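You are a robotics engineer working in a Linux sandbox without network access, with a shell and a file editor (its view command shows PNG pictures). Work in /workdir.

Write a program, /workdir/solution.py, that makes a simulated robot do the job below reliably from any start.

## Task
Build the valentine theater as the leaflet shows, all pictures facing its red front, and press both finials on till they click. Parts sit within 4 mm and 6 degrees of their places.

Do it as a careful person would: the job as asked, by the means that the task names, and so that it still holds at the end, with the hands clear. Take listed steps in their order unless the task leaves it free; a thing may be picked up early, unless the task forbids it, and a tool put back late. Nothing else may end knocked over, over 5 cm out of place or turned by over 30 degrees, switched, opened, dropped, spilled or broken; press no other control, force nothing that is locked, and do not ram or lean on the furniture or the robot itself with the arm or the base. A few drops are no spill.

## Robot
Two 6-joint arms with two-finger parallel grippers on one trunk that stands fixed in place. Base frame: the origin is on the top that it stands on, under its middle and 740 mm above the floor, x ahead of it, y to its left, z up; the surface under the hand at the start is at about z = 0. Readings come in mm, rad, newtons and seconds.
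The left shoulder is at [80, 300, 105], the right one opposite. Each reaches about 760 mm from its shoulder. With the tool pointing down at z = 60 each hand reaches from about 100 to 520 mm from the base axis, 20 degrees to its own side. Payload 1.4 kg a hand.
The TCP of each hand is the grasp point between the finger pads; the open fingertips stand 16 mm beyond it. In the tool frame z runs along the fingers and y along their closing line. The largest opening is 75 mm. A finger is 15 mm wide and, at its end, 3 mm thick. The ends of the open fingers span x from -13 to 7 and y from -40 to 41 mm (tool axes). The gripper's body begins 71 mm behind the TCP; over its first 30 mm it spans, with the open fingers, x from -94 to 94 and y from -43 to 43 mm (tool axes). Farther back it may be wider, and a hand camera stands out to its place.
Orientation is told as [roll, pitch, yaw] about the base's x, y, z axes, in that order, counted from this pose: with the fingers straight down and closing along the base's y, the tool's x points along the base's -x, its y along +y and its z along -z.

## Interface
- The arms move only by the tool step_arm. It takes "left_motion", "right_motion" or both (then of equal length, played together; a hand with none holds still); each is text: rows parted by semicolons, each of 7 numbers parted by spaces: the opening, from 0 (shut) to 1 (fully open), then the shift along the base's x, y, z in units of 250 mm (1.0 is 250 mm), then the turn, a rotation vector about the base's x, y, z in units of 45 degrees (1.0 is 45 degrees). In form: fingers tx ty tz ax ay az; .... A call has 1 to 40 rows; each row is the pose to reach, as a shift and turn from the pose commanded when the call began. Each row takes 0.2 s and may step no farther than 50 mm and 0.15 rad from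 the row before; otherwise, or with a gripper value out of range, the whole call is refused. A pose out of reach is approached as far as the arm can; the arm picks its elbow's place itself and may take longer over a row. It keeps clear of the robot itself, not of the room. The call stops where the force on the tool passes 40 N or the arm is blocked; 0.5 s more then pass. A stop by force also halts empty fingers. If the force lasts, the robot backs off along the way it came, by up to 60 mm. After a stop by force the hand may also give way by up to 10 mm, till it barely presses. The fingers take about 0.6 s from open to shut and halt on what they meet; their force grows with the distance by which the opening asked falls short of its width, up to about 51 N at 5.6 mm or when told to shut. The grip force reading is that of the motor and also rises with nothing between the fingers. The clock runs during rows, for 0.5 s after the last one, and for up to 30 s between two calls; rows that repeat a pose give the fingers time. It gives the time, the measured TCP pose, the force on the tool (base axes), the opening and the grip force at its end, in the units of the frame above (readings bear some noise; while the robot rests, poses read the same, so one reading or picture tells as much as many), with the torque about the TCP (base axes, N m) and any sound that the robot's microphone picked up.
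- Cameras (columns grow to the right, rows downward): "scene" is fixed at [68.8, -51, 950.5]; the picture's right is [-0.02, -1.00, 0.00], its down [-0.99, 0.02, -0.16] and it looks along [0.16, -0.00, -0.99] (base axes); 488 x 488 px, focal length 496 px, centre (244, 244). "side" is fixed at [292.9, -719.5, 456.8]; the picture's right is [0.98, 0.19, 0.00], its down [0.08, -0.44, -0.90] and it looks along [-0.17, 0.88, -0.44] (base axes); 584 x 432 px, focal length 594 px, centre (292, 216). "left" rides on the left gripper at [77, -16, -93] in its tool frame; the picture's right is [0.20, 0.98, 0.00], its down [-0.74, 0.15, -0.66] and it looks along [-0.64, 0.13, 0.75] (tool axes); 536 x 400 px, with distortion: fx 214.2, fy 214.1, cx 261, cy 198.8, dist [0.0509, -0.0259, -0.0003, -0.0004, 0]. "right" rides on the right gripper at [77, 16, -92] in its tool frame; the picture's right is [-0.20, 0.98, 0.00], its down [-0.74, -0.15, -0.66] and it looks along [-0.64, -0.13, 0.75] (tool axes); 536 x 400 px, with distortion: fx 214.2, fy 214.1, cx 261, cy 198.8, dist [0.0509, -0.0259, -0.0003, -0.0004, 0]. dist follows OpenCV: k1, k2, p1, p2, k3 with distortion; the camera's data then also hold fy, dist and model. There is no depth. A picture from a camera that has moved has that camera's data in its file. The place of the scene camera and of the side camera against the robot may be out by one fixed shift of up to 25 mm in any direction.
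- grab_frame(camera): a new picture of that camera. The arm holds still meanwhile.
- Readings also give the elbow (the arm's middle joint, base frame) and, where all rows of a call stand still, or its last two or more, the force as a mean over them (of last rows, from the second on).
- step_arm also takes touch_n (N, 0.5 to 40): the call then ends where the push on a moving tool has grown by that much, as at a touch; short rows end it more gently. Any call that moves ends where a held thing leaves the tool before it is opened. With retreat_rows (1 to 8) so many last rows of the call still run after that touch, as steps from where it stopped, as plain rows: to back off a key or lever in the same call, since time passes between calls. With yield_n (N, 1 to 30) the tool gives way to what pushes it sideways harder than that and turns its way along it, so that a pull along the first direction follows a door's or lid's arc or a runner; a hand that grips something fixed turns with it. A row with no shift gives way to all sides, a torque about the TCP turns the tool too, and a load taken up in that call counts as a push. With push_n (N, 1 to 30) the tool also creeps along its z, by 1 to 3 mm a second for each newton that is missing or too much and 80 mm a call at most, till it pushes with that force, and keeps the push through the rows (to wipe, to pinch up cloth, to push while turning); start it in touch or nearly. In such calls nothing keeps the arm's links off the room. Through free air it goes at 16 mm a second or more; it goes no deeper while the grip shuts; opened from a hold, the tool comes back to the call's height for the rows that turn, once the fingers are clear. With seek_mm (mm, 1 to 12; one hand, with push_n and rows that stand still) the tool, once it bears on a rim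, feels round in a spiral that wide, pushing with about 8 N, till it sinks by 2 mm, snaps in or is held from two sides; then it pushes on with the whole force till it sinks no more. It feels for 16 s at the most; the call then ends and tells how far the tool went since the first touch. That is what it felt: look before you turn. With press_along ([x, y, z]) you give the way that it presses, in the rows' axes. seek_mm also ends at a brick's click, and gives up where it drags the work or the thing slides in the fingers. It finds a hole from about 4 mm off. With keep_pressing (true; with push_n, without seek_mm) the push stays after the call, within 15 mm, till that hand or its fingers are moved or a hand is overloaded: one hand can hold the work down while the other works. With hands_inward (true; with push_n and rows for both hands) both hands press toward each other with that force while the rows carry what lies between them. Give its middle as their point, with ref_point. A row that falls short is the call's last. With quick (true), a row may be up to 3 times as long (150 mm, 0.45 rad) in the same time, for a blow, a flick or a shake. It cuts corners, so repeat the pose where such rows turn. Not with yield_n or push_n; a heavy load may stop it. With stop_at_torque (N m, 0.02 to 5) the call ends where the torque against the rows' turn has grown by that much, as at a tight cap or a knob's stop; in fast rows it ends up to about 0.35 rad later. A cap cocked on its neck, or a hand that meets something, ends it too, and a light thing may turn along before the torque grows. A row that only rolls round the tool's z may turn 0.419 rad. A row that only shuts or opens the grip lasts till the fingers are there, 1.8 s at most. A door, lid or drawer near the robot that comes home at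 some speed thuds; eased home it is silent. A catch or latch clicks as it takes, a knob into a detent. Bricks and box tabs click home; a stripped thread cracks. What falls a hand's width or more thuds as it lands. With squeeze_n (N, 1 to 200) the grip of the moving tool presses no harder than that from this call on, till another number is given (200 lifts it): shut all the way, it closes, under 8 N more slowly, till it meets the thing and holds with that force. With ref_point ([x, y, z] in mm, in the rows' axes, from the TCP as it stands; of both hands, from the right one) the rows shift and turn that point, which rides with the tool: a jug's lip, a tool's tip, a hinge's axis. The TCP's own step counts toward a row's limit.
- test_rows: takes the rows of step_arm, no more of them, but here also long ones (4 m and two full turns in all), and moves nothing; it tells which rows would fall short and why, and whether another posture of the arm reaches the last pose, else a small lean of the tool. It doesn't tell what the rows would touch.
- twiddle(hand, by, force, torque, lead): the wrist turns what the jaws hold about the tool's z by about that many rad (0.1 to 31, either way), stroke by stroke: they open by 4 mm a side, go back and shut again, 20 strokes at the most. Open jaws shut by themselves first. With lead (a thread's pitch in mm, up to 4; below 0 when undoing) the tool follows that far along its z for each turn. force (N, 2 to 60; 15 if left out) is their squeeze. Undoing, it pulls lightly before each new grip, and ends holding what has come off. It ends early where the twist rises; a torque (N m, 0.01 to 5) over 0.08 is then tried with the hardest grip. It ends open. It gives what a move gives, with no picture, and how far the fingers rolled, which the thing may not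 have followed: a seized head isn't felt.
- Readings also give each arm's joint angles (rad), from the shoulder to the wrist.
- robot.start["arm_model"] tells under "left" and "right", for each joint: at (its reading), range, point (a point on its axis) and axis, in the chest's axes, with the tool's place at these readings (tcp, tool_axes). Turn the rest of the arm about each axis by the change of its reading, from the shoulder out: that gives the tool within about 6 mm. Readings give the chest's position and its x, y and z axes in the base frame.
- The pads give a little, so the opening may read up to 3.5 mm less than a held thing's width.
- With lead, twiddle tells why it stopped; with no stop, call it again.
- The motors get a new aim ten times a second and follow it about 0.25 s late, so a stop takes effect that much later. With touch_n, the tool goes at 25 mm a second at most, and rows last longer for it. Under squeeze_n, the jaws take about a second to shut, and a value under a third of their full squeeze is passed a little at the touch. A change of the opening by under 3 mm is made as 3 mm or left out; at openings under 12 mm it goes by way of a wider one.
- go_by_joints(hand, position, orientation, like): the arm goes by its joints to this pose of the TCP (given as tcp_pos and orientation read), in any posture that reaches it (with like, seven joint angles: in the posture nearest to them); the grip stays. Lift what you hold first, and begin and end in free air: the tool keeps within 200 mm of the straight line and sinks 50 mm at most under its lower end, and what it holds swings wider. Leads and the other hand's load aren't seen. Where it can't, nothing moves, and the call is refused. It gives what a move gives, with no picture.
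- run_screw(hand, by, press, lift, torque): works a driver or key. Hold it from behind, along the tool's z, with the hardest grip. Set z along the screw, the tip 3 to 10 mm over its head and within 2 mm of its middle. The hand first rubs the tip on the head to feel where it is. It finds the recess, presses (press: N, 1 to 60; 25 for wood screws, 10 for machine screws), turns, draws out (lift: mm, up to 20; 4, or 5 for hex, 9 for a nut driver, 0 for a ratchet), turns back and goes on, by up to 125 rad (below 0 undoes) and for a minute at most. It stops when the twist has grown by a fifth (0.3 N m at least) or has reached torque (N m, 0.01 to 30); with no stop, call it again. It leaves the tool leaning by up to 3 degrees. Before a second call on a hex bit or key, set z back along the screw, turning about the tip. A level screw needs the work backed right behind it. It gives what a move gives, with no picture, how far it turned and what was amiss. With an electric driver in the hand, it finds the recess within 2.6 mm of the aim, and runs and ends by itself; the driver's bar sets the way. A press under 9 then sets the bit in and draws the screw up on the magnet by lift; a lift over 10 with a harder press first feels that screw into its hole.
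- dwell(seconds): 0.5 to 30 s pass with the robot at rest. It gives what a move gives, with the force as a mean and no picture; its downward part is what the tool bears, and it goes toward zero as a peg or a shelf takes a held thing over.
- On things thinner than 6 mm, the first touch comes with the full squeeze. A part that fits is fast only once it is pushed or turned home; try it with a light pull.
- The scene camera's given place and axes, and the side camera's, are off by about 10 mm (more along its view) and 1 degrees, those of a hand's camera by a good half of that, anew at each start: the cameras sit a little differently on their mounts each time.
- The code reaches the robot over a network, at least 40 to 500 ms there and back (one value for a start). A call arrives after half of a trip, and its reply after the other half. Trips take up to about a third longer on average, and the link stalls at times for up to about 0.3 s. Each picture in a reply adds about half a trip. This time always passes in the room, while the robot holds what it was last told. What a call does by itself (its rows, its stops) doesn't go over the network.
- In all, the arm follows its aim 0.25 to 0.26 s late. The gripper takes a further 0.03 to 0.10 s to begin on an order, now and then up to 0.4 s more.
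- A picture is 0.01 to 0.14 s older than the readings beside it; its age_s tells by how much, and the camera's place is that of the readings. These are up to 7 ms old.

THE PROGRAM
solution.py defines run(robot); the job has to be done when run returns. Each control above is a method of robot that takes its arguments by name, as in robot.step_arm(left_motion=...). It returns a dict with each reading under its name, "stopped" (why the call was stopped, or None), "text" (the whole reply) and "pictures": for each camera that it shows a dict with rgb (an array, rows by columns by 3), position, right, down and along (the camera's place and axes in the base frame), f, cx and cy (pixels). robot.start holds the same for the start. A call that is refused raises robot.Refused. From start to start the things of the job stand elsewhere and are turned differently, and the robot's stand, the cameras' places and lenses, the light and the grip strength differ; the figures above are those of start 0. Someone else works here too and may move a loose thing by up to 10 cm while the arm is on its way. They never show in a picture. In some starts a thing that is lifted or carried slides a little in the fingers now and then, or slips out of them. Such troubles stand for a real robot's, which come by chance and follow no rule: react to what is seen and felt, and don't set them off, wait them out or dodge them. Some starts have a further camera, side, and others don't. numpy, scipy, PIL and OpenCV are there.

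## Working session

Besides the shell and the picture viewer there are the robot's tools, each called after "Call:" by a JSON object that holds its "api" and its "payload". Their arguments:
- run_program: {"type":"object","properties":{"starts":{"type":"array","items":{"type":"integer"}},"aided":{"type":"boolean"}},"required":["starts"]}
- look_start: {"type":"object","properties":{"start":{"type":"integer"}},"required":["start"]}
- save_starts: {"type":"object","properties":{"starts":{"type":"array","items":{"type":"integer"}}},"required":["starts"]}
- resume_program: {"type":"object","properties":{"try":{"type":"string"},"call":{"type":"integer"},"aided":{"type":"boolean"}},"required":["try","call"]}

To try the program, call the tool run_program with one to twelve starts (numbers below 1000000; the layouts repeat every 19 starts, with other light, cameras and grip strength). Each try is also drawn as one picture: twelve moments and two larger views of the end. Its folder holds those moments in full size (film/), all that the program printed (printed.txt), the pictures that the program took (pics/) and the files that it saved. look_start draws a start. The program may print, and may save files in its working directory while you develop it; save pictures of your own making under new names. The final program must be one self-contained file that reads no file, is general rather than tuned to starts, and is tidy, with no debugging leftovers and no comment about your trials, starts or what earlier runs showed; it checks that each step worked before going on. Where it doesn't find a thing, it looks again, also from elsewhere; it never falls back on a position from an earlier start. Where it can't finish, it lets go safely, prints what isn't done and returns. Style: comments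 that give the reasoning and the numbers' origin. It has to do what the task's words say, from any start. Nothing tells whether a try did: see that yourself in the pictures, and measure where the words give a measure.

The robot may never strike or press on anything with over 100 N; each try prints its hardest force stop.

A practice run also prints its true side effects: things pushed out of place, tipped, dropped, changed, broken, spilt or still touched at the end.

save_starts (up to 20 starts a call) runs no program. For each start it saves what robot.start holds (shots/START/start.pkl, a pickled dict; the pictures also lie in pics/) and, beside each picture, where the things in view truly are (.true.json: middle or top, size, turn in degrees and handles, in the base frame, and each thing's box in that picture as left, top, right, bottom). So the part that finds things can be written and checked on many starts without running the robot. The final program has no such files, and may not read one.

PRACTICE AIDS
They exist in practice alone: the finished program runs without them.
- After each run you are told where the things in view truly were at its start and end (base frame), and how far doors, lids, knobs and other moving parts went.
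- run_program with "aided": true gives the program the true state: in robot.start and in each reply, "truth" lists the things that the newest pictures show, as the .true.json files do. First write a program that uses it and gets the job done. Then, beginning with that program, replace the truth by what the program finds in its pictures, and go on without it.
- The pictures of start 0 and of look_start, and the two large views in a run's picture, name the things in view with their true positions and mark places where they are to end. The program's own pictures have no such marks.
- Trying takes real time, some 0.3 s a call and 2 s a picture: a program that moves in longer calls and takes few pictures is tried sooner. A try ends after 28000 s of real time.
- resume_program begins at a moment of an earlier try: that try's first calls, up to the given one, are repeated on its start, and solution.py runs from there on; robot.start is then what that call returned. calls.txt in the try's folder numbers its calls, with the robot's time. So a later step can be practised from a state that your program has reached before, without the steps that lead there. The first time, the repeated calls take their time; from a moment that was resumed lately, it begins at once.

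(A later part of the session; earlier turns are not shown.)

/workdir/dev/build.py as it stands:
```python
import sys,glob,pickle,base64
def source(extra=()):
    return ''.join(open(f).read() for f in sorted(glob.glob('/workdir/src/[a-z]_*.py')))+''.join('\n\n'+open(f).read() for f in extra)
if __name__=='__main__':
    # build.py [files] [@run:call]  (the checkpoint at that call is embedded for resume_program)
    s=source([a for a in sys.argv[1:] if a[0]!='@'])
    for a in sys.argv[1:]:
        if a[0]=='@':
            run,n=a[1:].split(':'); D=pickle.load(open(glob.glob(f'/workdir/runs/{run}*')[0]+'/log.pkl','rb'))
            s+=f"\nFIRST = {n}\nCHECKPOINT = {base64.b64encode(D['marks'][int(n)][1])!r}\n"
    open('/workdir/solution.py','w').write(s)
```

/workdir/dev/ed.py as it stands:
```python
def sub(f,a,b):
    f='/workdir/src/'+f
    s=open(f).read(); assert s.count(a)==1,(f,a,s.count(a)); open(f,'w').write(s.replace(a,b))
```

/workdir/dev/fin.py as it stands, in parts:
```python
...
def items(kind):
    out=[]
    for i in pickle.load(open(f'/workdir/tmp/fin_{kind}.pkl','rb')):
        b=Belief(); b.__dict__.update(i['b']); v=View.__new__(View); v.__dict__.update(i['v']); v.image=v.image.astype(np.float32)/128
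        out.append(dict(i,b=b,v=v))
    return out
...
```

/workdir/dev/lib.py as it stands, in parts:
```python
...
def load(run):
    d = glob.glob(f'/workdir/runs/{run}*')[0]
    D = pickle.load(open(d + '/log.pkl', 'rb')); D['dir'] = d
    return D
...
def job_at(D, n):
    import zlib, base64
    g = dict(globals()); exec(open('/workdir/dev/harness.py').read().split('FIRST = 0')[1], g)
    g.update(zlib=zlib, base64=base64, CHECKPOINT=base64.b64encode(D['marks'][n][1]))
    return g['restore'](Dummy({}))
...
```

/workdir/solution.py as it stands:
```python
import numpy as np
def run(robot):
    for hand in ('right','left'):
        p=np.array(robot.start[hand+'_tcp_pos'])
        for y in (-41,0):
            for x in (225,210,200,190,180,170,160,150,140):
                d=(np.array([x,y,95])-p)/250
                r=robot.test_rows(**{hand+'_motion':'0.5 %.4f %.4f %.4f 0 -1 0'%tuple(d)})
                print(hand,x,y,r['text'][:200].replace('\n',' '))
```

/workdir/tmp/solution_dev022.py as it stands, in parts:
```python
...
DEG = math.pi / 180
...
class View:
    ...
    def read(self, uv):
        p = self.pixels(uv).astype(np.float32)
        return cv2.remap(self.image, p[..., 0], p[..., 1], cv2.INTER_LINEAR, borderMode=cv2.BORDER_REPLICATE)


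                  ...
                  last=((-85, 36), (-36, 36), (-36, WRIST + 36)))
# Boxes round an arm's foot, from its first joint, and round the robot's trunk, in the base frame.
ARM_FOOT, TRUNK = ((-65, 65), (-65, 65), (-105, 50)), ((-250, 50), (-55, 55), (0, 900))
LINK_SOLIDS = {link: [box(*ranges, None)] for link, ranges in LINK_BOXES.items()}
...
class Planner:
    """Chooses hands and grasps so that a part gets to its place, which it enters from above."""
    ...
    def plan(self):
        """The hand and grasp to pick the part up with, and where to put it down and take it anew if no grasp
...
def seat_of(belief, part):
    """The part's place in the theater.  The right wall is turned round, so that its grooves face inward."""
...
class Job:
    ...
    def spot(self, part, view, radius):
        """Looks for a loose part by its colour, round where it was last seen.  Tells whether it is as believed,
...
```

```bash
cd /workdir; cp tmp/solution_dev022.py solution.py; python3 - <<'EOF'
exec(open('dev/ed.py').read())
sub('d_arm.py',"""# Boxes round an arm's foot, from its first joint, and round the robot's trunk, in the base frame.
ARM_FOOT, TRUNK = ((-65, 65), (-65, 65), (-105, 50)), ((-250, 50), (-55, 55), (0, 900))""","""# Boxes round an arm's foot, from its first joint, and 20 mm round the robot's thin trunk, in the base frame.
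ARM_FOOT, TRUNK = ((-65, 65), (-65, 65), (-105, 50)), ((-250, 38), (-40, 40), (0, 900))""")
EOF
cat dev/ed.py; diff -r src src_022; python3 dev/build.py dev/harness.py dev/full.py; cat > dev/t72.py <<'EOF'
exec(open('/workdir/dev/lib.py').read())
def desc(g):
    z=g.T[:3,2]; return 'hd%d t%d z%d'%(round(math.atan2(-g.T[0,1],g.T[1,1])/DEG),round(math.acos(-z[2])/DEG),g.spot[2])
for run in sys.argv[1:]:
    D=load(run)
    for n in [n for n,(l,_) in D['marks'].items() if l=='cat'][:2]:
        job=job_at(D,n); b=job.belief
        P=Planner(b,'cat',seat_of(b,'cat')); pl=P.plan()
        print(run,n,pl and (pl[0],desc(pl[1]),None if pl[2] is None else pl[2][:2,3]),P.note)
EOF
OMP_NUM_THREADS=1 python3 dev/t72.py 023_start114 023_start117 021_start108 021_start101 023_start120 023_start113 2>&1 | cut -c1-200
```

```text
def sub(f,a,b):
    f='/workdir/src/'+f
    s=open(f).read(); assert s.count(a)==1,(f,a,s.count(a)); open(f,'w').write(s.replace(a,b))
diff -r src/d_arm.py src_022/d_arm.py
79,80c79,80
< # Boxes round an arm's foot, from its first joint, and 20 mm round the robot's thin trunk, in the base frame.
< ARM_FOOT, TRUNK = ((-65, 65), (-65, 65), (-105, 50)), ((-250, 38), (-40, 40), (0, 900))
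---
> # Boxes round an arm's foot, from its first joint, and round the robot's trunk, in the base frame.
> ARM_FOOT, TRUNK = ((-65, 65), (-65, 65), (-105, 50)), ((-250, 50), (-55, 55), (0, 900))
023_start114 637 ('right', 'hd90 t20 z64', array([ -25., -150.])) (3.28, 1)
023_start114 691 ('left', 'hd0 t45 z68', None) 3.27
023_start117 601 ('right', 'hd0 t45 z68', None) 3.32
021_start108 608 ('right', 'hd0 t40 z68', None) 2.62
021_start101 642 ('right', 'hd90 t20 z64', array([ -25., -150.])) (np.float64(3.14), 1)
021_start101 685 ('right', 'hd0 t40 z68', None) 3.03
023_start120 656 ('right', 'hd90 t20 z64', array([ -25., -150.])) (3.14, 1)
023_start120 707 ('right', 'hd0 t45 z68', None) 3.33
023_start113 600 ('right', 'hd0 t35 z68', array([ -25., -150.])) (3.36, 1)
023_start113 647 ('left', 'hd0 t45 z68', None) 3.35
```

```bash
cd /workdir; rm -rf src_023; cp -r src src_023; python3 dev/final.py; wc solution.py; awk 'length>120' solution.py | wc -l; python3 -m pyflakes solution.py 2>&1 | head; grep -n "say(\|mark(\|#dev\|truth\|open(\|pickle" solution.py; sed -n 1,330p solution.py
```

```text
undefined set()
never read {'_', '__init__', 'run'}
attributes never read set()
2040 lines, longest 120 over 130: 0
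  2040  14866 111625 solution.py
0
python3.13: No module named pyflakes
"""Builds the valentine theater.

The arms' readings are off by millimetres and degrees, and the parts fit with about 0.4 mm to a side.  So all
is measured by eye: a model of the kit is laid over the edges in every picture, and one Kalman filter learns
from that where the parts are and how each arm errs.  What is left over is found by feel.

Lengths are in mm.  Places are told in the board's frame: the origin on the table under the board's middle,
x from the red front toward the leaflet, y to the left, z up.  A part's own frame has its origin in the middle
of its foot, and the board's axes when it stands with its picture to the front.
"""
import contextlib
import copy
import functools
import math

import cv2
import numpy as np
from scipy.ndimage import gaussian_filter1d, minimum_filter
from scipy.optimize import linprog
from scipy.spatial import ConvexHull
from scipy.spatial.transform import Rotation

# ---------------------------------------------------------------- poses
# A pose is a 4 x 4 matrix; a twist is a shift and a rotation vector, six numbers.

DEG = math.pi / 180
DOWN = np.diag([-1.0, 1.0, -1.0])  # the tool's axes with the fingers straight down


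def rot(vector):
    return cv2.Rodrigues(np.asarray(vector, float))[0]


def rx(degrees):
    return rot([degrees * DEG, 0, 0])


def ry(degrees):
    return rot([0, degrees * DEG, 0])


def rz(degrees):
    return rot([0, 0, degrees * DEG])


def pose(R=None, at=(0, 0, 0)):
    T = np.eye(4)
    if R is not None:
        T[:3, :3] = R
    T[:3, 3] = at
    return T


def shift(x, y, z):
    return pose(None, (x, y, z))


def inv(T):
    return pose(T[:3, :3].T, -T[:3, :3].T @ T[:3, 3])


def apply(T, points):
    return np.asarray(points, float) @ T[:3, :3].T + T[:3, 3]


def nudge(T, twist):
    """T shifted, and turned about its own origin."""
    return pose(rot(twist[3:]) @ T[:3, :3], T[:3, 3] + twist[:3])


def gap(A, B):
    """The twist that nudges B onto A."""
    return np.r_[A[:3, 3] - B[:3, 3], Rotation.from_matrix(A[:3, :3] @ B[:3, :3].T).as_rotvec()]


def carry(arm):
    """Turns a twist about one point into the twist about a second point, which lies at arm from the first."""
    M = np.eye(6)
    M[:3, 3:] = [[0, arm[2], -arm[1]], [-arm[2], 0, arm[0]], [arm[1], -arm[0], 0]]
    return M


def both(R):
    """Turns a twist's two halves by R."""
    return np.kron(np.eye(2), R)


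def spread(mm, degrees):
    """The covariance of a twist with these standard deviations (one for all axes, or three)."""
    return np.diag(np.r_[np.ones(3) * mm, np.ones(3) * degrees * DEG] ** 2)


def heading(T):
    return math.atan2(T[1, 0], T[0, 0]) / DEG


def norm(vector):
    return float(np.linalg.norm(vector))


# ---------------------------------------------------------------- the kit and the hand
# Sizes were measured by fitting these shapes to many close views.  Colours need only be about right: they
# tell which way an edge's contrast goes.

COLOURS = dict(table=(158, 147, 130), room=(165, 158, 143), paper=(210, 201, 180), black=(80, 77, 73),
               board=(196, 172, 132), holder=(178, 155, 118), stage=(200, 160, 114), slot=(122, 94, 70),
               red=(172, 77, 78), hole=(85, 58, 54), wall=(248, 229, 196), hearts=(227, 199, 186),
               groove=(95, 86, 75), peg=(215, 160, 100), gold=(165, 127, 65), heart=(227, 193, 112),
               rim=(200, 188, 170), back=(175, 150, 122), pink=(235, 188, 180), yellow=(215, 188, 105),
               curtain=(155, 72, 74), blue=(150, 190, 212), green=(112, 143, 108),
               cat=(218, 202, 185), cut=(160, 148, 132), dress=(172, 80, 90))


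class Solid:
    """The convex hull of some points.  Without a colour it only hides what is behind it.  Of a smooth one
    just the outline shows.  xp='red' paints the face that looks along +x, yn='red' the one along -y."""

    def __init__(self, points, colour, smooth=False, edges=True, **faces):
        self.points = np.array(points, float)
        hull = ConvexHull(self.points)
        _, first, face = np.unique(np.round(hull.equations, 4) + 0.0, axis=0, return_index=True, return_inverse=True)
        self.normals, self.offsets = hull.equations[first, :3], hull.equations[first, 3]
        self.smooth, self.painted = smooth, colour is not None
        self.colours = np.tile(np.array(COLOURS[colour or 'black'], float), (len(first), 1))
        for (axis, sign), paint in faces.items():
            self.colours[self.normals[:, 'xyz'.index(axis)] * (1 if sign == 'p' else -1) > 0.9] = COLOURS[paint]
        face = face.ravel()
        found = [(*np.delete(corners, k), face[i], face[j]) for i, corners in enumerate(hull.simplices)
                 for k, j in enumerate(hull.neighbors[i]) if face[i] < face[j]]
        self.edges = np.array(found if edges and self.painted else [], int).reshape(-1, 4)  # 2 points, 2 faces


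def box(xs, ys, zs, colour, **more):
    return Solid([(x, y, z) for x in xs for y in ys for z in zs], colour, **more)


def lathe(profile, colour, x=0, y=0, sides=16):
    """An upright round solid from (radius, height) pairs."""
    turns = np.arange(sides) * 2 * math.pi / sides
    points = [(x + r * math.cos(a), y + r * math.sin(a), z) for r, z in profile for a in turns]
    return Solid(points, colour, smooth=True)


def cutout(outline, colour, xs=(-1.5, 1.5), **more):
    """A convex piece of sheet, or of the print on it, from its (y, z) outline."""
    return Solid([(x, y, z) for y, z in outline for x in xs], colour, **more)


class Shape:
    """What a thing looks like (solids), and the boxes (x, y and z ranges) that the arms keep clear of."""

    def __init__(self, solids, *boxes):
        self.solids = solids
        self.boxes = np.array(boxes, float).reshape(-1, 3, 2)

    def cloud(self):
        """Points throughout the boxes, at most 16 mm apart."""
        grids = [np.meshgrid(*[np.linspace(a, b, 2 + int((b - a) / 16)) for a, b in ranges]) for ranges in self.boxes]
        return np.concatenate([np.stack(g, -1).reshape(-1, 3) for g in grids])


BOARD_TOP, SLOT_FLOOR, STAGE_TOP, WALL_TOP, ROOF_TOP = 6.0, 12.0, 26.0, 134.3, 138.8
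MIDDLE, WALL_Y, PEG_Y, GROOVE_STEP = 10.1, 63.5, 66.1, 22.0  # of the built theater
BALL_Z = 24.4  # the middle of a finial's ball
RACK = dict(pink=-25, yellow=13, curtain=51, blue=89, green=127)  # x of the cards' holders, which are at y = -195
CARDS = ('blue', 'yellow', 'green', 'pink', 'curtain')  # the leaflet's steps 3 to 7, from the back to the front


def stage_shape():
    # The top edges are rounded, so the slots' rims show 0.8 mm under the top.
    z, y0, y1, x0, x1 = (SLOT_FLOOR, 25.2), 56.64, 70.36, -51.9, 72.1
    return Shape([box((-86, 82), (-82, 82), (BOARD_TOP, SLOT_FLOOR), 'stage'),
                  box((-72, x1), (-y1, y1), (BOARD_TOP, SLOT_FLOOR + 0.05), 'slot', edges=False),
                  box((x0, x1), (-y0, y0), z, 'stage', yp='slot', yn='slot'),
                  box((x1, 82), (-y1, y1), z, 'stage', xn='slot'),
                  box((x0, 82), (y1, 82), z, 'stage', yn='slot'),
                  box((x0, 82), (-82, -y1), z, 'stage', yp='slot'),
                  box((-86, x0), (-18.5, 82), z, 'red', yn='hole', xp='hole'),
                  box((-86, x0), (-82, -41.5), z, 'red', yp='hole', xp='hole'),
                  box((-86, -71.85), (-41.5, -18.5), z, 'red', xp='hole'),
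                  box((-68.3, x0), (-41.5, -18.5), z, 'red', xn='hole')],
                 ((-86, 82), (-82, 82), (BOARD_TOP, STAGE_TOP)))


def board_shape():
    solids = [box((-160, 160), (-300, 300), (0, BOARD_TOP), 'board')]
    for s in (-1, 1):
        solids += [box((37, 107), (y + 7.8 * s, y + 15.6 * s), (BOARD_TOP, 16.7), 'holder') for y in (150, 230)]
        solids += [box((x + 2.1 * s, x + 8.1 * s), (y - 11, y + 11), (BOARD_TOP, 18.1), 'holder')
                   for x in RACK.values() for y in (-240, -150)]
        solids += [box((-100 + 2.1 * s, -100 + 8.1 * s), (y - 14, y + 14), (BOARD_TOP, 16), 'holder', edges=False)
                   for y in (-188, -262)]
    holders = [((37, 107), (y - 16, y + 16), (0, 17)) for y in (150, 230)]
    holders += [((-108, -92), (y - 14, y + 14), (0, 16)) for y in (-188, -262)]
    holders += [((x - 8, x + 8), (y - 11, y + 11), (0, 18)) for x in RACK.values() for y in (-240, -150)]
    return Shape(solids, ((-160, 160), (-300, 300), (0, BOARD_TOP)), *holders)


def wall_shape():
    cuts = [-61.9] + [k * GROOVE_STEP + s * 1.68 for k in range(-2, 3) for s in (-1, 1)] + [61.9]
    ribs = [box(cuts[2 * k:2 * k + 2], (-6.44, -0.8), (15, 122.3), 'wall',
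                xn='groove' if k > 0 else 'wall', xp='groove' if k < 5 else 'wall') for k in range(6)]
    return Shape(ribs + [box((-61.9, 61.9), (-0.8, 6.72), (0, 122.3), 'wall', yp='hearts', yn='groove'),
                         box((-61.9, 61.9), (-6.44, -0.8), (0, 15), 'wall', zp='groove'),
                         lathe([(3.55, 122.3), (3.55, 136.5), (2.8, 138.8), (1.2, 140)], 'peg', y=2.6)],
                 ((-62, 62), (-6.5, 6.5), (0, 122)), ((-3.5, 3.5), (-1, 6), (122, 140)))


def roof_shape():
    z = (4.45, 20)
    return Shape([box((-65.9, 65.9), (-80.2, 80.2), (0, 4.45), 'red'),
                  box((-8.9, 8.9), (10.3, 30.1), z, 'red', yn='hole'),
                  box((-8.9, 8.9), (-30.1, -10.3), z, 'red', yp='hole'),
                  box((1.9, 8.9), (-10.3, 10.3), z, 'red', xn='hole'),
                  box((-8.9, -1.9), (-10.3, 10.3), z, 'red', xp='hole'),
                  box((-1.9, 1.9), (-10.3, 10.3), (4.45, 4.6), 'hole', edges=False)]
                 + [lathe([(4.36, 3), (4.36, 4.47)], 'slot', y=y) for y in (-66.2, 66.2)],
                 ((-66, 66), (-80, 80), (0, 4.5)), ((-9, 9), (-30, 30), (4.5, 20.5)))


def card_shape(colour):
    return Shape([box((-1.5, 1.5), (-62, 62), (0, 108.1), 'rim', xn=colour, xp='back')],
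                 ((-1.5, 1.5), (-62, 62), (0, 108)))


def finial_shape():
    ball = [(9.95 * math.sin(a), BALL_Z - 9.95 * math.cos(a)) for a in np.radians(np.arange(30, 180, 20))]
    return Shape([lathe(ball, 'gold'), lathe([(8, 0), (8, 13), (5.3, 17)], 'gold')],
                 ((-7, 7), (-7, 7), (0, 15)), ((-9.5, 9.5), (-9.5, 9.5), (15, 34)))


def cat_shape():
    def mirrored(*half):
        return [(s * y, z) for y, z in half for s in (-1, 1)]

    sheet = (mirrored((11, 0), (11, 18.9)), mirrored((4.9, 18.9), (4.9, 29)), mirrored((7, 29), (10, 32), (9.2, 45)),
             mirrored((9.2, 45), (11.4, 49.5), (8.3, 58)), mirrored((7.4, 58), (7.4, 67)),
             [(9.6, 66.5), (9, 71.5), (2, 74.5), (-6, 74), (-11.2, 70), (-9.5, 67)],
             [(-8, 29), (-12, 30), (-13.3, 36), (-9, 38)])
    printed = ((mirrored((6.5, 30.2), (8.9, 33), (8, 45)), 'dress'),
               (mirrored((8, 45), (10.1, 49.3), (7.3, 56.5), (4.5, 58)), 'dress'),
               (mirrored((5.9, 40.7), (5.9, 50.2)), 'cat'), (mirrored((1.3, 50.2), (4.2, 58.1)), 'cat'),
               ([(8.3, 67.8), (7, 71.5), (1, 73.2), (-5.5, 72.6), (-9.7, 70), (-9, 68.8)], 'dress'))
    return Shape([cutout(piece, 'cut', xn='cat', xp='back') for piece in sheet]
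                 + [cutout(piece, colour, (-1.52 - 0.01 * k, -1.5)) for k, (piece, colour) in enumerate(printed)],
                 ((-1.5, 1.5), (-11.4, 11.4), (0, 75)))


def heart_shape():
    arc = np.radians(np.linspace(-43, 150, 10))
    lobe = [(11.7 + 13.1 * math.cos(a), 45.2 + 13.1 * math.sin(a)) for a in arc] + [(0, 14)]
    return Shape([cutout([(-10, 0), (10, 0), (10, 25), (-10, 25)], 'heart')]
                 + [cutout([(s * y, z) for y, z in lobe], 'heart') for s in (-1, 1)],
                 ((-1.5, 1.5), (-10, 10), (0, 26)), ((-1.5, 1.5), (-25, 25), (26, 58.5)))


SHAPES = dict(board=board_shape(), stage=stage_shape(), wall_a=wall_shape(), wall_b=wall_shape(), roof=roof_shape(),
              finial_a=finial_shape(), finial_b=finial_shape(), cat=cat_shape(), heart=heart_shape(),
              **{colour: card_shape(colour) for colour in CARDS})
# The table, the room's wall behind the leaflet, and the cloth to the left of the board.
SHAPES['room'] = Shape([box((-450, 420), (-700, 700), (-20, 0), 'table', edges=False)],
                       ((-900, 900), (-900, 900), (-50, 0)), ((400, 450), (-900, 900), (0, 900)),
                       ((-140, 160), (335, 540), (0, 55)), ((330, 375), (-215, 215), (0, 265)))
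# The leaflet, in a frame whose x runs up its slope.
SHAPES['leaflet'] = Shape([box((0, 325), (-210, 210), (-3, 0), 'paper', edges=False)],
                          ((0, 327), (-220, 220), (-40, 2)))
LEAFLET = pose(ry(-54.2), (168, 0, 0))

PADS = np.array([0, 0, 5.0])  # the middle between the pads, in the tool frame
# A finger's cross-sections in the tool frame: z, then its x range, then its y range outward from the pad.
FINGER = np.array([(13.6, -6, 6.5, -0.2, 2.3), (-13.7, -28, 7.1, 0.5, 6.8), (-32, -43.7, 7.2, 1.4, 14.4),
                   (-53.4, -90, 7.3, 2.3, 23.2)])


def finger_solids(side):
    return [Solid([(x, side * y, z) for z, *ranges in FINGER[k:k + 2] for x in ranges[:2] for y in ranges[2:]], 'black')
            for k in range(3)] + [box((-95, 8), (side * 2, side * 26), (-72, -52), None)]


def finger_cloud():
    """Points on the finger that lies on the tool's +y side."""
    points = []
    for z in (15.5, 9, 2, -5, -13, -22, -32, -42, -52, -62):
        back, front, inner, outer = (np.interp(-z, -FINGER[:, 0], FINGER[:, k]) for k in range(1, 5))
        points += [(x, y, z) for x in np.linspace(back, front, 2 + int((front - back) / 14)) for y in (inner, outer)]
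    return np.array(points)


FINGERS = {side: finger_solids(side) for side in (-1, 1)}
FINGER_CLOUD = finger_cloud()
PALM = [box((-94, 8), (-47, 47), (-90, -59), None), box((-88, -12), (-31, 31), (-200, -90), None)]
STALK = [Solid([(x + a, y + b, z + c) for x, y, z, r in ((-15, 0, -127, 6), (82, 0, -112, 28))
                for a in (-r, r) for b in (-r, r) for c in (-r, r)], None)]
# Balls (x, y, z, radius) round the rails, the motor and the camera's stalk.
PALM_BALLS = np.array([(x, y, -75, 16) for x in (-78, -55, -32, -9) for y in (-31, -10, 10, 31)]
                      + [(-44, 0, -105, 33), (-44, 0, -135, 33), (-80, 0, -103, 19),
                         (10, 0, -123, 13), (40, 0, -118, 16)], float)


# ---------------------------------------------------------------- pictures
# Picture points (uv) are counted from the optical centre and free of distortion, until pixels are read.

class View:
    """One picture, and where its camera is believed to be (T: the axes right, down and along)."""

    def __init__(self, name, picture):
        self.name = name
        self.image = np.ascontiguousarray(picture['rgb'], np.float32) / 128
        # The darkest twentieth of a well-lit picture is under 70.  In an overexposed one light colours merge.
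        self.gain = max(1.0, np.percentile(picture['rgb'], 5) / 70) ** 1.25
        self.blank = minimum_filter(picture['rgb'].min(2), 9) > 240
        self.f = np.array([picture['f'], picture.get('fy', picture['f'])], float)
        self.centre = np.array([picture['cx'], picture['cy']], float) - 0.5
        self.dist = np.array(picture.get('dist', np.zeros(5)), float)
        U, _, V = np.linalg.svd(np.array([picture['right'], picture['down'], picture['along']], float).T)
        self.T = pose(U @ V, picture['position'])

    def project(self, points):
        local = (np.asarray(points, float) - self.T[:3, 3]) @ self.T[:3, :3]
        return local[..., :2] / np.maximum(local[..., 2:], 1e-3) * self.f, local[..., 2]

    def pixels(self, uv):
        x, y = uv[..., 0] / self.f[0], uv[..., 1] / self.f[1]
        k1, k2, p1, p2, k3 = self.dist[:5]
        r2 = np.minimum(x * x + y * y, 2.9)  # beyond the picture's corners the polynomial would fold back
        gain = 1 + r2 * (k1 + r2 * (k2 + r2 * k3))
        return np.stack([x * gain + 2 * p1 * x * y + p2 * (r2 + 2 * x * x),
                         y * gain + 2 * p2 * x * y + p1 * (r2 + 2 * y * y)], -1) * self.f + self.centre
```

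```bash
cd /workdir; sed -n 330,545p solution.py
```

```text
    def inside(self, uv, rim=1):
        p = self.pixels(uv)
        return ((p > rim) & (p < np.array(self.image.shape[1::-1]) - 1 - rim)).all(-1)

    def shows(self, uv):
        """Whether these points are in the picture, and not in a blank white part of it."""
        inside = self.inside(uv, 4)
        column, row = (self.pixels(uv) * inside[:, None]).astype(int).T
        return inside & ~self.blank[row, column]

    def read(self, uv):
        p = self.pixels(uv).astype(np.float32)
        return cv2.remap(self.image, p[..., 0], p[..., 1], cv2.INTER_LINEAR, borderMode=cv2.BORDER_REPLICATE)


def cast(view, uv, bodies):
    """Depth, colour and the body's number (-1: nothing, -2: unpainted) along the rays through uv.
    bodies: name -> (solids, pose)."""
    rays = np.c_[uv / view.f, np.ones(len(uv))] @ view.T[:3, :3].T
    depth, owner = np.full(len(uv), np.inf), np.full(len(uv), -1)
    colour = np.tile(np.array(COLOURS['room'], float), (len(uv), 1))
    u, v = np.ascontiguousarray(uv.T)
    for number, (solids, T) in enumerate(bodies.values()):
        eye = (view.T[:3, 3] - T[:3, 3]) @ T[:3, :3]
        for solid in solids:
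            corners, z = view.project(apply(T, solid.points))
            if z.max() < 5:
                continue
            low, high = corners.min(0), corners.max(0)
            i = np.flatnonzero((u >= low[0]) & (u <= high[0]) & (v >= low[1]) & (v <= high[1]) | (z.min() < 5))
            if not len(i):
                continue
            normals = solid.normals @ T[:3, :3].T
            slope = rays[i] @ normals.T
            facing = slope < -1e-9
            reach = -(solid.normals @ eye + solid.offsets) / np.where(facing, slope, np.maximum(slope, 1e-9))
            entries = np.where(facing, reach, -np.inf)
            face, entry = entries.argmax(1), entries.max(1)
            hit = (entry > 5) & (entry < np.where(facing, np.inf, reach).min(1)) & (entry < depth[i])
            depth[i[hit]], owner[i[hit]] = entry[hit], (number if solid.painted else -2)
            colour[i[hit]] = (solid.colours * (0.7 + 0.3 * normals[:, 2:]))[face[hit]]  # the light comes from above
    return depth, colour, owner


HALF = 10  # a profile across an edge has this many half-pixel steps to each side
WINDOW = np.exp(-0.5 * ((np.arange(2 * HALF - 1) - HALF + 1) / 4.8) ** 2).astype(np.float32)


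class Edges:
    """Points on the edges of the named bodies that should show in a view, each with the colour steps that the
    model expects across it."""

    def __init__(self, view, bodies, names, spacing=6.0):
        self.view = view
        A, B, body = self.segments(view, bodies, names)
        (a, za), (b, zb) = view.project(A), view.project(B)
        length = np.linalg.norm(b - a, axis=1)
        count = np.where(length > 1.5, np.maximum(1, length // spacing), 0).astype(int)
        line = np.repeat(np.arange(len(a)), count)
        s = (np.arange(len(line)) - np.repeat(np.cumsum(count) - count, count) + 0.5) / count[line]
        uv = a[line] + (b - a)[line] * s[:, None]
        s = s * za[line] / (s * za[line] + (1 - s) * zb[line])  # the same share, in space
        z = za[line] + (zb - za)[line] * s
        across = (b - a)[line, ::-1] * [-1, 1] / length[line, None]
        i = np.flatnonzero(view.shows(uv))
        depth = cast(view, np.r_[uv[i] + 0.02 * across[i], uv[i] - 0.02 * across[i]], bodies)[0]
        i = i[depth.reshape(2, -1).max(0) > z[i] - 0.4]
        steps = (np.arange(2 * HALF) - HALF + 0.5) / 2
        depth, colour, owner = cast(view, (uv[i, None] + across[i, None] * steps[:, None]).reshape(-1, 2), bodies)
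        depth, owner = depth.reshape(-1, 2 * HALF), owner.reshape(-1, 2 * HALF)
        jumps = np.diff(np.log(np.minimum(colour * view.gain, 255) + 25).reshape(-1, 2 * HALF, 3), axis=1)
        # Leave out edges without contrast, those in a crowd, and those that run close behind another thing's outline.
        behind = ((owner != body[line[i], None]) & (depth < z[i, None] - 4))[:, HALF - 5:HALF + 5].any(1)
        sizes = np.linalg.norm(jumps, axis=2)
        keep = (sizes[:, HALF - 1] > 0.13) & ((sizes > 0.1).sum(1) < 5) & ~(owner == -2).any(1) & ~behind
        i, self.contrast = i[keep], sizes[keep, HALF - 1]
        self.uv, self.across, self.line, self.z = uv[i], across[i], line[i], z[i]
        self.body = np.array(list(bodies))[body[self.line]]
        self.points = A[self.line] + (B - A)[self.line] * s[i, None]
        template = gaussian_filter1d(jumps[keep], 2.0, axis=1, mode='constant')  # the lenses blur by about a pixel
        self.template = template / np.sqrt((template ** 2).sum(2) @ WINDOW)[:, None, None]
        # How many pixels each point goes across its edge for a millimetre along each axis.
        self.pull = np.c_[self.across * view.f, -(self.across * self.uv).sum(1)] / self.z[:, None] @ view.T[:3, :3].T

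    @staticmethod
    def segments(view, bodies, names):
        """The ends and body numbers of the edges that face the camera, cut off 30 mm before it."""
        rows = [np.zeros((0, 7))]
        for number, (name, (solids, T)) in enumerate(bodies.items()):
            eye = (view.T[:3, 3] - T[:3, 3]) @ T[:3, :3]
            for solid in solids if name in names else ():
                shown = (solid.normals @ eye + solid.offsets > 0)[solid.edges[:, 2:]].sum(1)
                ends = apply(T, solid.points)[solid.edges[shown == 1 if solid.smooth else shown >= 1, :2]]
                rows.append(np.c_[ends.reshape(-1, 6), np.full(len(ends), number)])
        rows = np.concatenate(rows)
        rows = rows[np.maximum(view.project(rows[:, :3])[1], view.project(rows[:, 3:6])[1]) > 31]
        A, B = rows[:, :3], rows[:, 3:6]
        za, zb = view.project(A)[1][:, None], view.project(B)[1][:, None]
        cut = A + (B - A) * (30 - za) / (zb - za + 1e-9)
        return np.where(za < 30, cut, A), np.where(zb < 30, cut, B), rows[:, 6].astype(int)

    def moves(self, origin):
        """How far each point goes across its edge for a twist about origin."""
        return np.c_[self.pull, np.cross(self.points - origin, self.pull)]

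    def match(self, reach):
        """Finds, up to reach pixels to either side of each point, the places that look like its edge."""
        k = self.middle = int(2 * reach) + 2
        steps = (np.arange(2 * (HALF + k)) - HALF - k + 0.5) / 2
        line = self.uv[:, None] + self.across[:, None] * steps[:, None]
        along = self.across[:, None, ::-1] * [1, -1]
        real = sum(self.view.read(line + along * o) for o in range(-2, 3)) / 5
        level = gaussian_filter1d(real, 4.0, axis=1)[:, HALF:HALF + 2 * k + 1] + 0.2
        real = gaussian_filter1d(np.diff(real, axis=1), 1.2, axis=1)
        windows = np.lib.stride_tricks.sliding_window_view
        template = (self.template * WINDOW[:, None]).astype(np.float32)
        dots = np.einsum('nsck,nkc->nsc', windows(real, len(WINDOW), axis=1), template)
        energy = (windows(real ** 2, len(WINDOW), axis=1) @ WINDOW / level ** 2).sum(2)
        # The likeness is taken on relative steps, which light and colour cast don't change; the place on the
        # plain ones, which don't draw it toward the dark side.
        inside = self.view.inside(line[:, HALF:HALF + 2 * k + 1])
        likeness = (dots / level).sum(2) / np.sqrt(energy + 0.06 ** 2) * inside
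        d = dots.sum(2)
        before, here, after = d[:, :-2], d[:, 1:-1], d[:, 2:]
        self.merit = np.pad((here > before) & (here >= after), ((0, 0), (1, 1))) * (likeness > 0.35) * likeness ** 2
        self.offset = np.tile((np.arange(2 * k + 1) - k) / 2, (len(d), 1))
        peak = 0.25 * (after - before) / np.maximum(2 * here - before - after, 1e-6)  # of a parabola through the three
        self.offset[:, 1:-1] += np.clip(peak, -0.25, 0.25)

    def pick(self, expected, width):
        """Each point's best match within about width of the expected offset: its offset, and its merit (0 to 1)."""
        merit = self.merit * np.exp(-0.5 * ((self.offset - expected[:, None]) / width) ** 2)
        return self.offset[np.arange(len(merit)), merit.argmax(1)], merit.max(1)

    def search(self, i, J, start, cov, rng):
        """The change of state, likely under cov, that lays most of the points i on matching edges.  J tells how
        the state moves them, start their offsets so far.  Random guesses, ever closer round the best ones."""
        values, vectors = np.linalg.eigh(cov)
        L = vectors * np.sqrt(np.maximum(values, 0))
        _, sizes, V = np.linalg.svd(J @ L / math.sqrt(len(J)), full_matrices=False)
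        sizes = sizes[:int(np.clip((sizes > 0.4).sum(), 1, 8))]
        L = L @ V[:len(sizes)].T
        guesses = np.r_[np.zeros((1, len(sizes))), 1.2 * rng.normal(size=(3000, len(sizes)))]
        width = max(1.0, 0.22 * sizes[0])
        every = slice(None, None, 1 + len(i) // 400)
        for _ in range(6):
            table = gaussian_filter1d(self.merit[i[every]], 2 * width, axis=1, mode='constant') * 5 * width
            table -= table.mean(1, keepdims=True)
            column = np.rint(2 * (guesses @ (J[every] @ L).T + start[every])).astype(int) + self.middle
            gain = table[np.arange(len(table)), np.clip(column, 0, 2 * self.middle)].mean(1)
            gain = gain - 0.003 * (guesses ** 2).sum(1)
            guesses = np.repeat(guesses[np.argsort(-gain)[:24]], 40, 0)
            guesses[1:] += rng.normal(size=guesses[1:].shape) * np.minimum(0.5 * width / sizes, 0.6)
            width = max(0.8, 0.7 * width)
        return L @ guesses[0]


def overhead(view, z, xs, ys, step):
    """The picture redrawn as a map of the level z; rows go along x and columns along y."""
    X, Y = np.meshgrid(np.arange(*xs, step), np.arange(*ys, step), indexing='ij')
    uv, depth = view.project(np.stack([X, Y, np.full(X.shape, z)], -1))
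    return view.read(uv) * (view.inside(uv) & (depth > 0))[..., None], X, Y


def red_plates(view, z, size, xs, ys, count):
    """The poses, best first, at which a level red plate of this size may lie at the height z."""
    image, X, Y = overhead(view, z, xs, ys, 3.0)
    r, g, b = np.moveaxis(image + 0.05, -1, 0)
    red = np.clip((r / np.maximum(g, b) - 1.4) / 0.4, 0, 1).astype(np.float32)  # the paint has 2, wood 1.25
    u, v = np.meshgrid(*[np.arange(-135, 136, 3.0)] * 2, indexing='ij')
    best, turn = np.full(red.shape, -1.0), np.zeros(red.shape)
    for degrees in range(-90, 90, 3):
        c, s = math.cos(degrees * DEG), math.sin(degrees * DEG)
        out = np.maximum(np.abs(c * u + s * v) - size[0] / 2, np.abs(c * v - s * u) - size[1] / 2)
        plate, rim = out < 0, (out > 3) & (out < 18)
        kernel = (plate / plate.sum() - rim / rim.sum()).astype(np.float32)
        score = cv2.filter2D(red, -1, kernel, borderType=cv2.BORDER_CONSTANT)
        turn[score > best] = degrees
        best = np.maximum(best, score)
    found = []
    while len(found) < count and best.max() > 0.25:
        i = np.unravel_index(best.argmax(), best.shape)
        found.append(pose(rz(turn[i]), (X[i], Y[i], 0)))
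        best[np.hypot(X - X[i], Y - Y[i]) < 45] = 0
    return found


def hue(rgb):
    """What is left of a colour without its brightness."""
    logs = np.log(np.asarray(rgb, np.float32) + 12)
    return logs - logs.mean(-1, keepdims=True)


def bare(view, points, bodies):
    """Whether the bare board or table should show in line with each of these points, and the colour there."""
    uv, depth = view.project(points)
    _, colour, owner = cast(view, uv, bodies)
    ground = [k for k, name in enumerate(bodies) if name in ('board', 'room')]
    return np.isin(owner, ground) & view.inside(uv) & (depth > 0), colour


def cover(view, bodies, solids, colour, rests, middle, radius, step):
    """How much of a loose thing's outline shows its colour instead of the ground's (-1 to 1), for each of the
    poses that it can rest in, shifted over a square grid round middle.  bodies is all else, which may hide it
    or have its colour."""
    z = apply(rests[0], np.concatenate([solid.points for solid in solids]))[:, 2].mean()
    rim = int(max(np.abs(solid.points).max() for solid in solids) * 1.7 / step) + 2
    n = int(radius / step) + rim
    image, X, Y = overhead(view, z, *[(c - n * step, c + (n + 0.5) * step) for c in middle[:2]], step)
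    ground, expected = bare(view, np.c_[X.ravel(), Y.ravel(), np.full(X.size, z)], bodies)
    ground, expected = ground.reshape(X.shape), hue(expected).reshape(image.shape)
    change, wanted = hue(128 * image) - expected, hue(COLOURS[colour]) - expected
    change -= np.median(change[ground], axis=0) if ground.any() else 0  # the camera's colour cast
    share = (change * wanted).sum(-1) / np.maximum((wanted ** 2).sum(-1), 1e-3)
    astray = np.linalg.norm(change - share[..., None] * wanted, axis=-1) > 0.2
```

```bash
cd /workdir; cat src/e_belief.py
```

```text
# ---------------------------------------------------------------- what is known, and how well

SLACK = spread(0.6, 0.13)  # what the model of an arm's errors leaves unexplained in a new posture


class Belief:
    """A Kalman filter.  Each entry has six degrees of freedom, and is a pose or a list of six numbers:
    a thing's or a fixed camera's pose (a held part's in the tool frame), and for each hand its base, the
    offsets of its joints, its camera's mount and its slack (a twist of the tool)."""

    def __init__(self):
        self.value, self.span, self.cov = {}, {}, np.zeros((0, 0))
        self.holder = {}  # part -> the hand that it rides with
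        self.angles, self.opening, self.play = {}, {}, dict(left=0.0, right=0.0)
        self.rng = np.random.default_rng(0)

    def set(self, name, value, cov):
        """Starts an entry afresh, unrelated to the others."""
        if name not in self.span:
            self.span[name] = slice(len(self.cov), len(self.cov) + 6)
            self.cov = np.pad(self.cov, (0, 6))
        s = self.span[name]
        self.value[name] = np.array(value, float)
        self.cov[s, :] = self.cov[:, s] = 0
        self.cov[s, s] = cov

    def loosen(self, names, cov):
        """These things may have moved as one, by a twist with this spread: a held part about the pads, others
        about the first one's origin."""
        pivot = PADS if names[0] in self.holder else self.value[names[0]][:3, 3]
        G = np.zeros((len(self.cov), 6))
        for name in names:
            G[self.span[name]] = carry(self.value[name][:3, 3] - pivot)
        self.cov = self.cov + G @ cov @ G.T

    def strain(self, hand):
        """A push bends the arm beyond its motors, which the readings don't show."""
        self.cov[self.span[hand + ' slack'], self.span[hand + ' slack']] += SLACK

    def changed(self, values, change):
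        return {name: (nudge if v.ndim == 2 else np.add)(v, change[self.span[name]]) for name, v in values.items()}

    def read_arm(self, hand, angles, opening):
        """Takes a hand's new readings.  Its slack is kept over a short way and forgotten over a long one."""
        step = angles - self.angles.get(hand, angles)
        self.angles[hand], self.opening[hand] = angles, opening
        self.play[hand] = float(np.clip(self.play[hand] - 0.5 * step[0], -0.0013, 0.0013))  # the first joint's backlash
        if hand + ' slack' in self.span:
            kept, s = math.exp(-norm(step) / 0.35), self.span[hand + ' slack']
            self.value[hand + ' slack'] *= kept
            self.cov[s, :] *= kept
            self.cov[:, s] *= kept
            self.cov[s, s] += (1 - kept ** 2) * SLACK

    def error(self, hand, angles):
        """By how much the true angles exceed the read ones."""
        sag = Links(self.value[hand + ' base'], angles).sag()
        return self.value[hand + ' joints'] + sag + np.eye(6)[0] * self.play[hand]

    def links(self, hand):
        return Links(self.value[hand + ' base'], self.angles[hand] + self.error(hand, self.angles[hand]))

    def tool(self, hand):
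        return nudge(self.links(hand).tool(), self.value[hand + ' slack'])

    def angles_for(self, hand, T):
        """The angles that the motors read when the tool truly is at T."""
        q = solve(self.value[hand + ' base'], T)
        return q - self.error(hand, q - self.value[hand + ' joints'])

    def rider(self, name):
        """The hand that a part or a camera rides with, if any."""
        return self.holder.get(name) or next((hand for hand in SIDE if name == hand + ' camera'), None)

    def pose(self, name):
        hand = self.rider(name)
        return self.tool(hand) @ self.value[name] if hand else self.value[name]

    def tool_rows(self, hand):
        """How the state twists the tool."""
        rows, links = np.zeros((6, len(self.cov))), self.links(hand)
        rows[:, self.span[hand + ' base']] = carry(links.tcp - self.value[hand + ' base'][:3, 3])
        rows[:, self.span[hand + ' joints']] = links.jacobian()
        rows[:, self.span[hand + ' slack']] = np.eye(6)
        return rows

    def rows(self, name):
        """How the state twists a thing or a camera."""
        rows, hand = np.zeros((6, len(self.cov))), self.rider(name)
        R = self.tool(hand)[:3, :3] if hand else np.eye(3)
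        rows[:, self.span[name]] = both(R)
        return rows + carry(R @ self.value[name][:3, 3]) @ self.tool_rows(hand) if hand else rows

    def doubt(self, name):
        rows = self.rows(name)
        return rows @ self.cov @ rows.T

    def put(self, part, T, cov):
        """The part now stands by itself at T."""
        self.holder.pop(part, None)
        self.set(part, T, cov)

    def sunk(self, part, held, mm):
        """How a part sits in the fingers after sliding straight down from the pose held."""
        return shift(*-mm * self.tool(self.holder[part])[2, :3]) @ held

    def forget(self, part):
        self.holder.pop(part, None)
        self.value.pop(part, None)

    def things(self):
        return [name for name in SHAPES if name in self.value]

    def bodies(self, camera):
        """All that this camera may see: name -> (solids, pose)."""
        bodies = {name: (SHAPES[name].solids, self.pose(name)) for name in self.things()}
        for hand in SIDE:
            if hand + ' base' in self.value:
                links, tool = self.links(hand), self.tool(hand)
                for side in (-1, 1):
                    bodies[f'{hand} finger {side}'] = (FINGERS[side], tool @ shift(0, side * self.opening[hand] / 2, 0))
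                bodies[hand + ' palm'] = (PALM if camera == hand + ' camera' else PALM + STALK, tool)
                for link, start in (('upper', links.shoulder), ('fore', links.elbow), ('last', links.wrist)):
                    bodies[f'{hand} {link}'] = (LINK_SOLIDS[link], pose(getattr(links, link), start))
        return bodies

    def edges(self, view, names):
        """The named things' edges in a view, and how the state moves each of their points."""
        view.T = self.pose(view.name)
        bodies = self.bodies(view.name)
        E = Edges(view, bodies, names)
        J = -E.moves(view.T[:3, 3]) @ self.rows(view.name)
        for name in set(E.body):
            if name in self.span:
                moves = E.moves(bodies[name][1][:3, 3])[E.body == name] @ self.rows(name)
            else:  # a finger
                hand = name.split()[0]
                moves = E.moves(self.tool(hand)[:3, 3])[E.body == name] @ self.tool_rows(hand)
            J[E.body == name] += moves
        # A point is good to 0.45 px; the points of one edge share 0.2 px and 0.12 mm of bias besides.
        E.weight = 1 / (0.45 ** 2 + np.bincount(E.line)[E.line] * (0.2 ** 2 + (0.12 * view.f[0] / E.z) ** 2))
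        return E, J

    @staticmethod
    def refine(sets, change, mean, cov, widths):
        """Gauss-Newton from change on, under the prior (mean, cov).  sets: edges, their rows, the points to use."""
        for width in widths:
            H, pull = np.zeros(cov.shape), np.zeros(len(cov))
            for E, J, used in sets:
                offset, merit = E.pick(J @ change, width)
                weighted = J.T * (merit * E.weight * used)
                H, pull = H + weighted @ J, pull + weighted @ (offset - J @ mean)
            after = np.linalg.solve(np.eye(len(cov)) + cov @ H, cov)
            change = mean + after @ pull
        return change, (after + after.T) / 2

    def catch(self, views, names, unsure):
        """A first, wide-reaching fit: in each view the camera by the things that are known well, then the
        unsure things by themselves.  Gives the change of state and leaves the filter as it was."""
        before, cov, total = self.value, self.cov, np.zeros(len(self.cov))
        for view in views:
            E, J = self.edges(view, names)
            doubt = np.sqrt(((J @ cov) * J).sum(1))
            if len(doubt) < 8 or np.percentile(doubt, 98) < 1.0:
                continue
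            E.match(np.clip(3 * np.percentile(doubt, 98), 5, 45))
            change = np.zeros(len(cov))
            for used in (~np.isin(E.body, unsure), np.isin(E.body, unsure)):
                i = np.flatnonzero(used)
                if len(i) < 8:
                    continue
                guess = change
                if np.percentile(((J[i] @ cov) * J[i]).sum(1), 90) > 1:
                    guess = change + E.search(i, J[i], J[i] @ change, cov, self.rng)
                guess, after = self.refine([(E, J, used)], guess, change, cov, (1.5, 1.0))
                if E.pick(J @ guess, 1.5)[1][i].mean() > 0.3:
                    change, cov = guess, 0.97 * after + 0.03 * cov * (np.abs(J @ guess).max() > 8)
            total += change
            self.value = self.changed(before, total)
        self.value = before
        return total

    def see(self, views, unsure=(), names=None):
        """Learns from pictures that were taken with nothing moving.  Gives, for each thing and each camera, how
        well its edges were met (0 to 1; a right fit has over 0.5) and how many points told so."""
        names = names or self.things()
        before, total = self.value, self.catch(views, names, unsure)
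        for _ in range(4):
            self.value = self.changed(before, total)
            sets = [(E, J) for E, J in (self.edges(view, names) for view in views) if len(J)]
            for E, J in sets:
                E.match(3)
            change, cov = self.refine([(E, J, 1) for E, J in sets], 0 * total, -total, self.cov, (1.6, 1.2, 0.9, 0.8))
            total = total + change
            if all(np.percentile(np.abs(J @ change), 97) < 0.8 for E, J in sets):
                break
        self.value, self.cov = self.changed(before, total), cov
        merits = {name: [] for name in [*names, *[view.name for view in views]]}
        for E, J in sets:
            merit = E.pick(J @ change, 1.0)[1]
            merits[E.view.name] += list(merit)
            for name in set(E.body):
                merits[name] += list(merit[E.body == name])
        return {name: (float(np.mean(m)) if m else 0.0, len(m)) for name, m in merits.items()}
```

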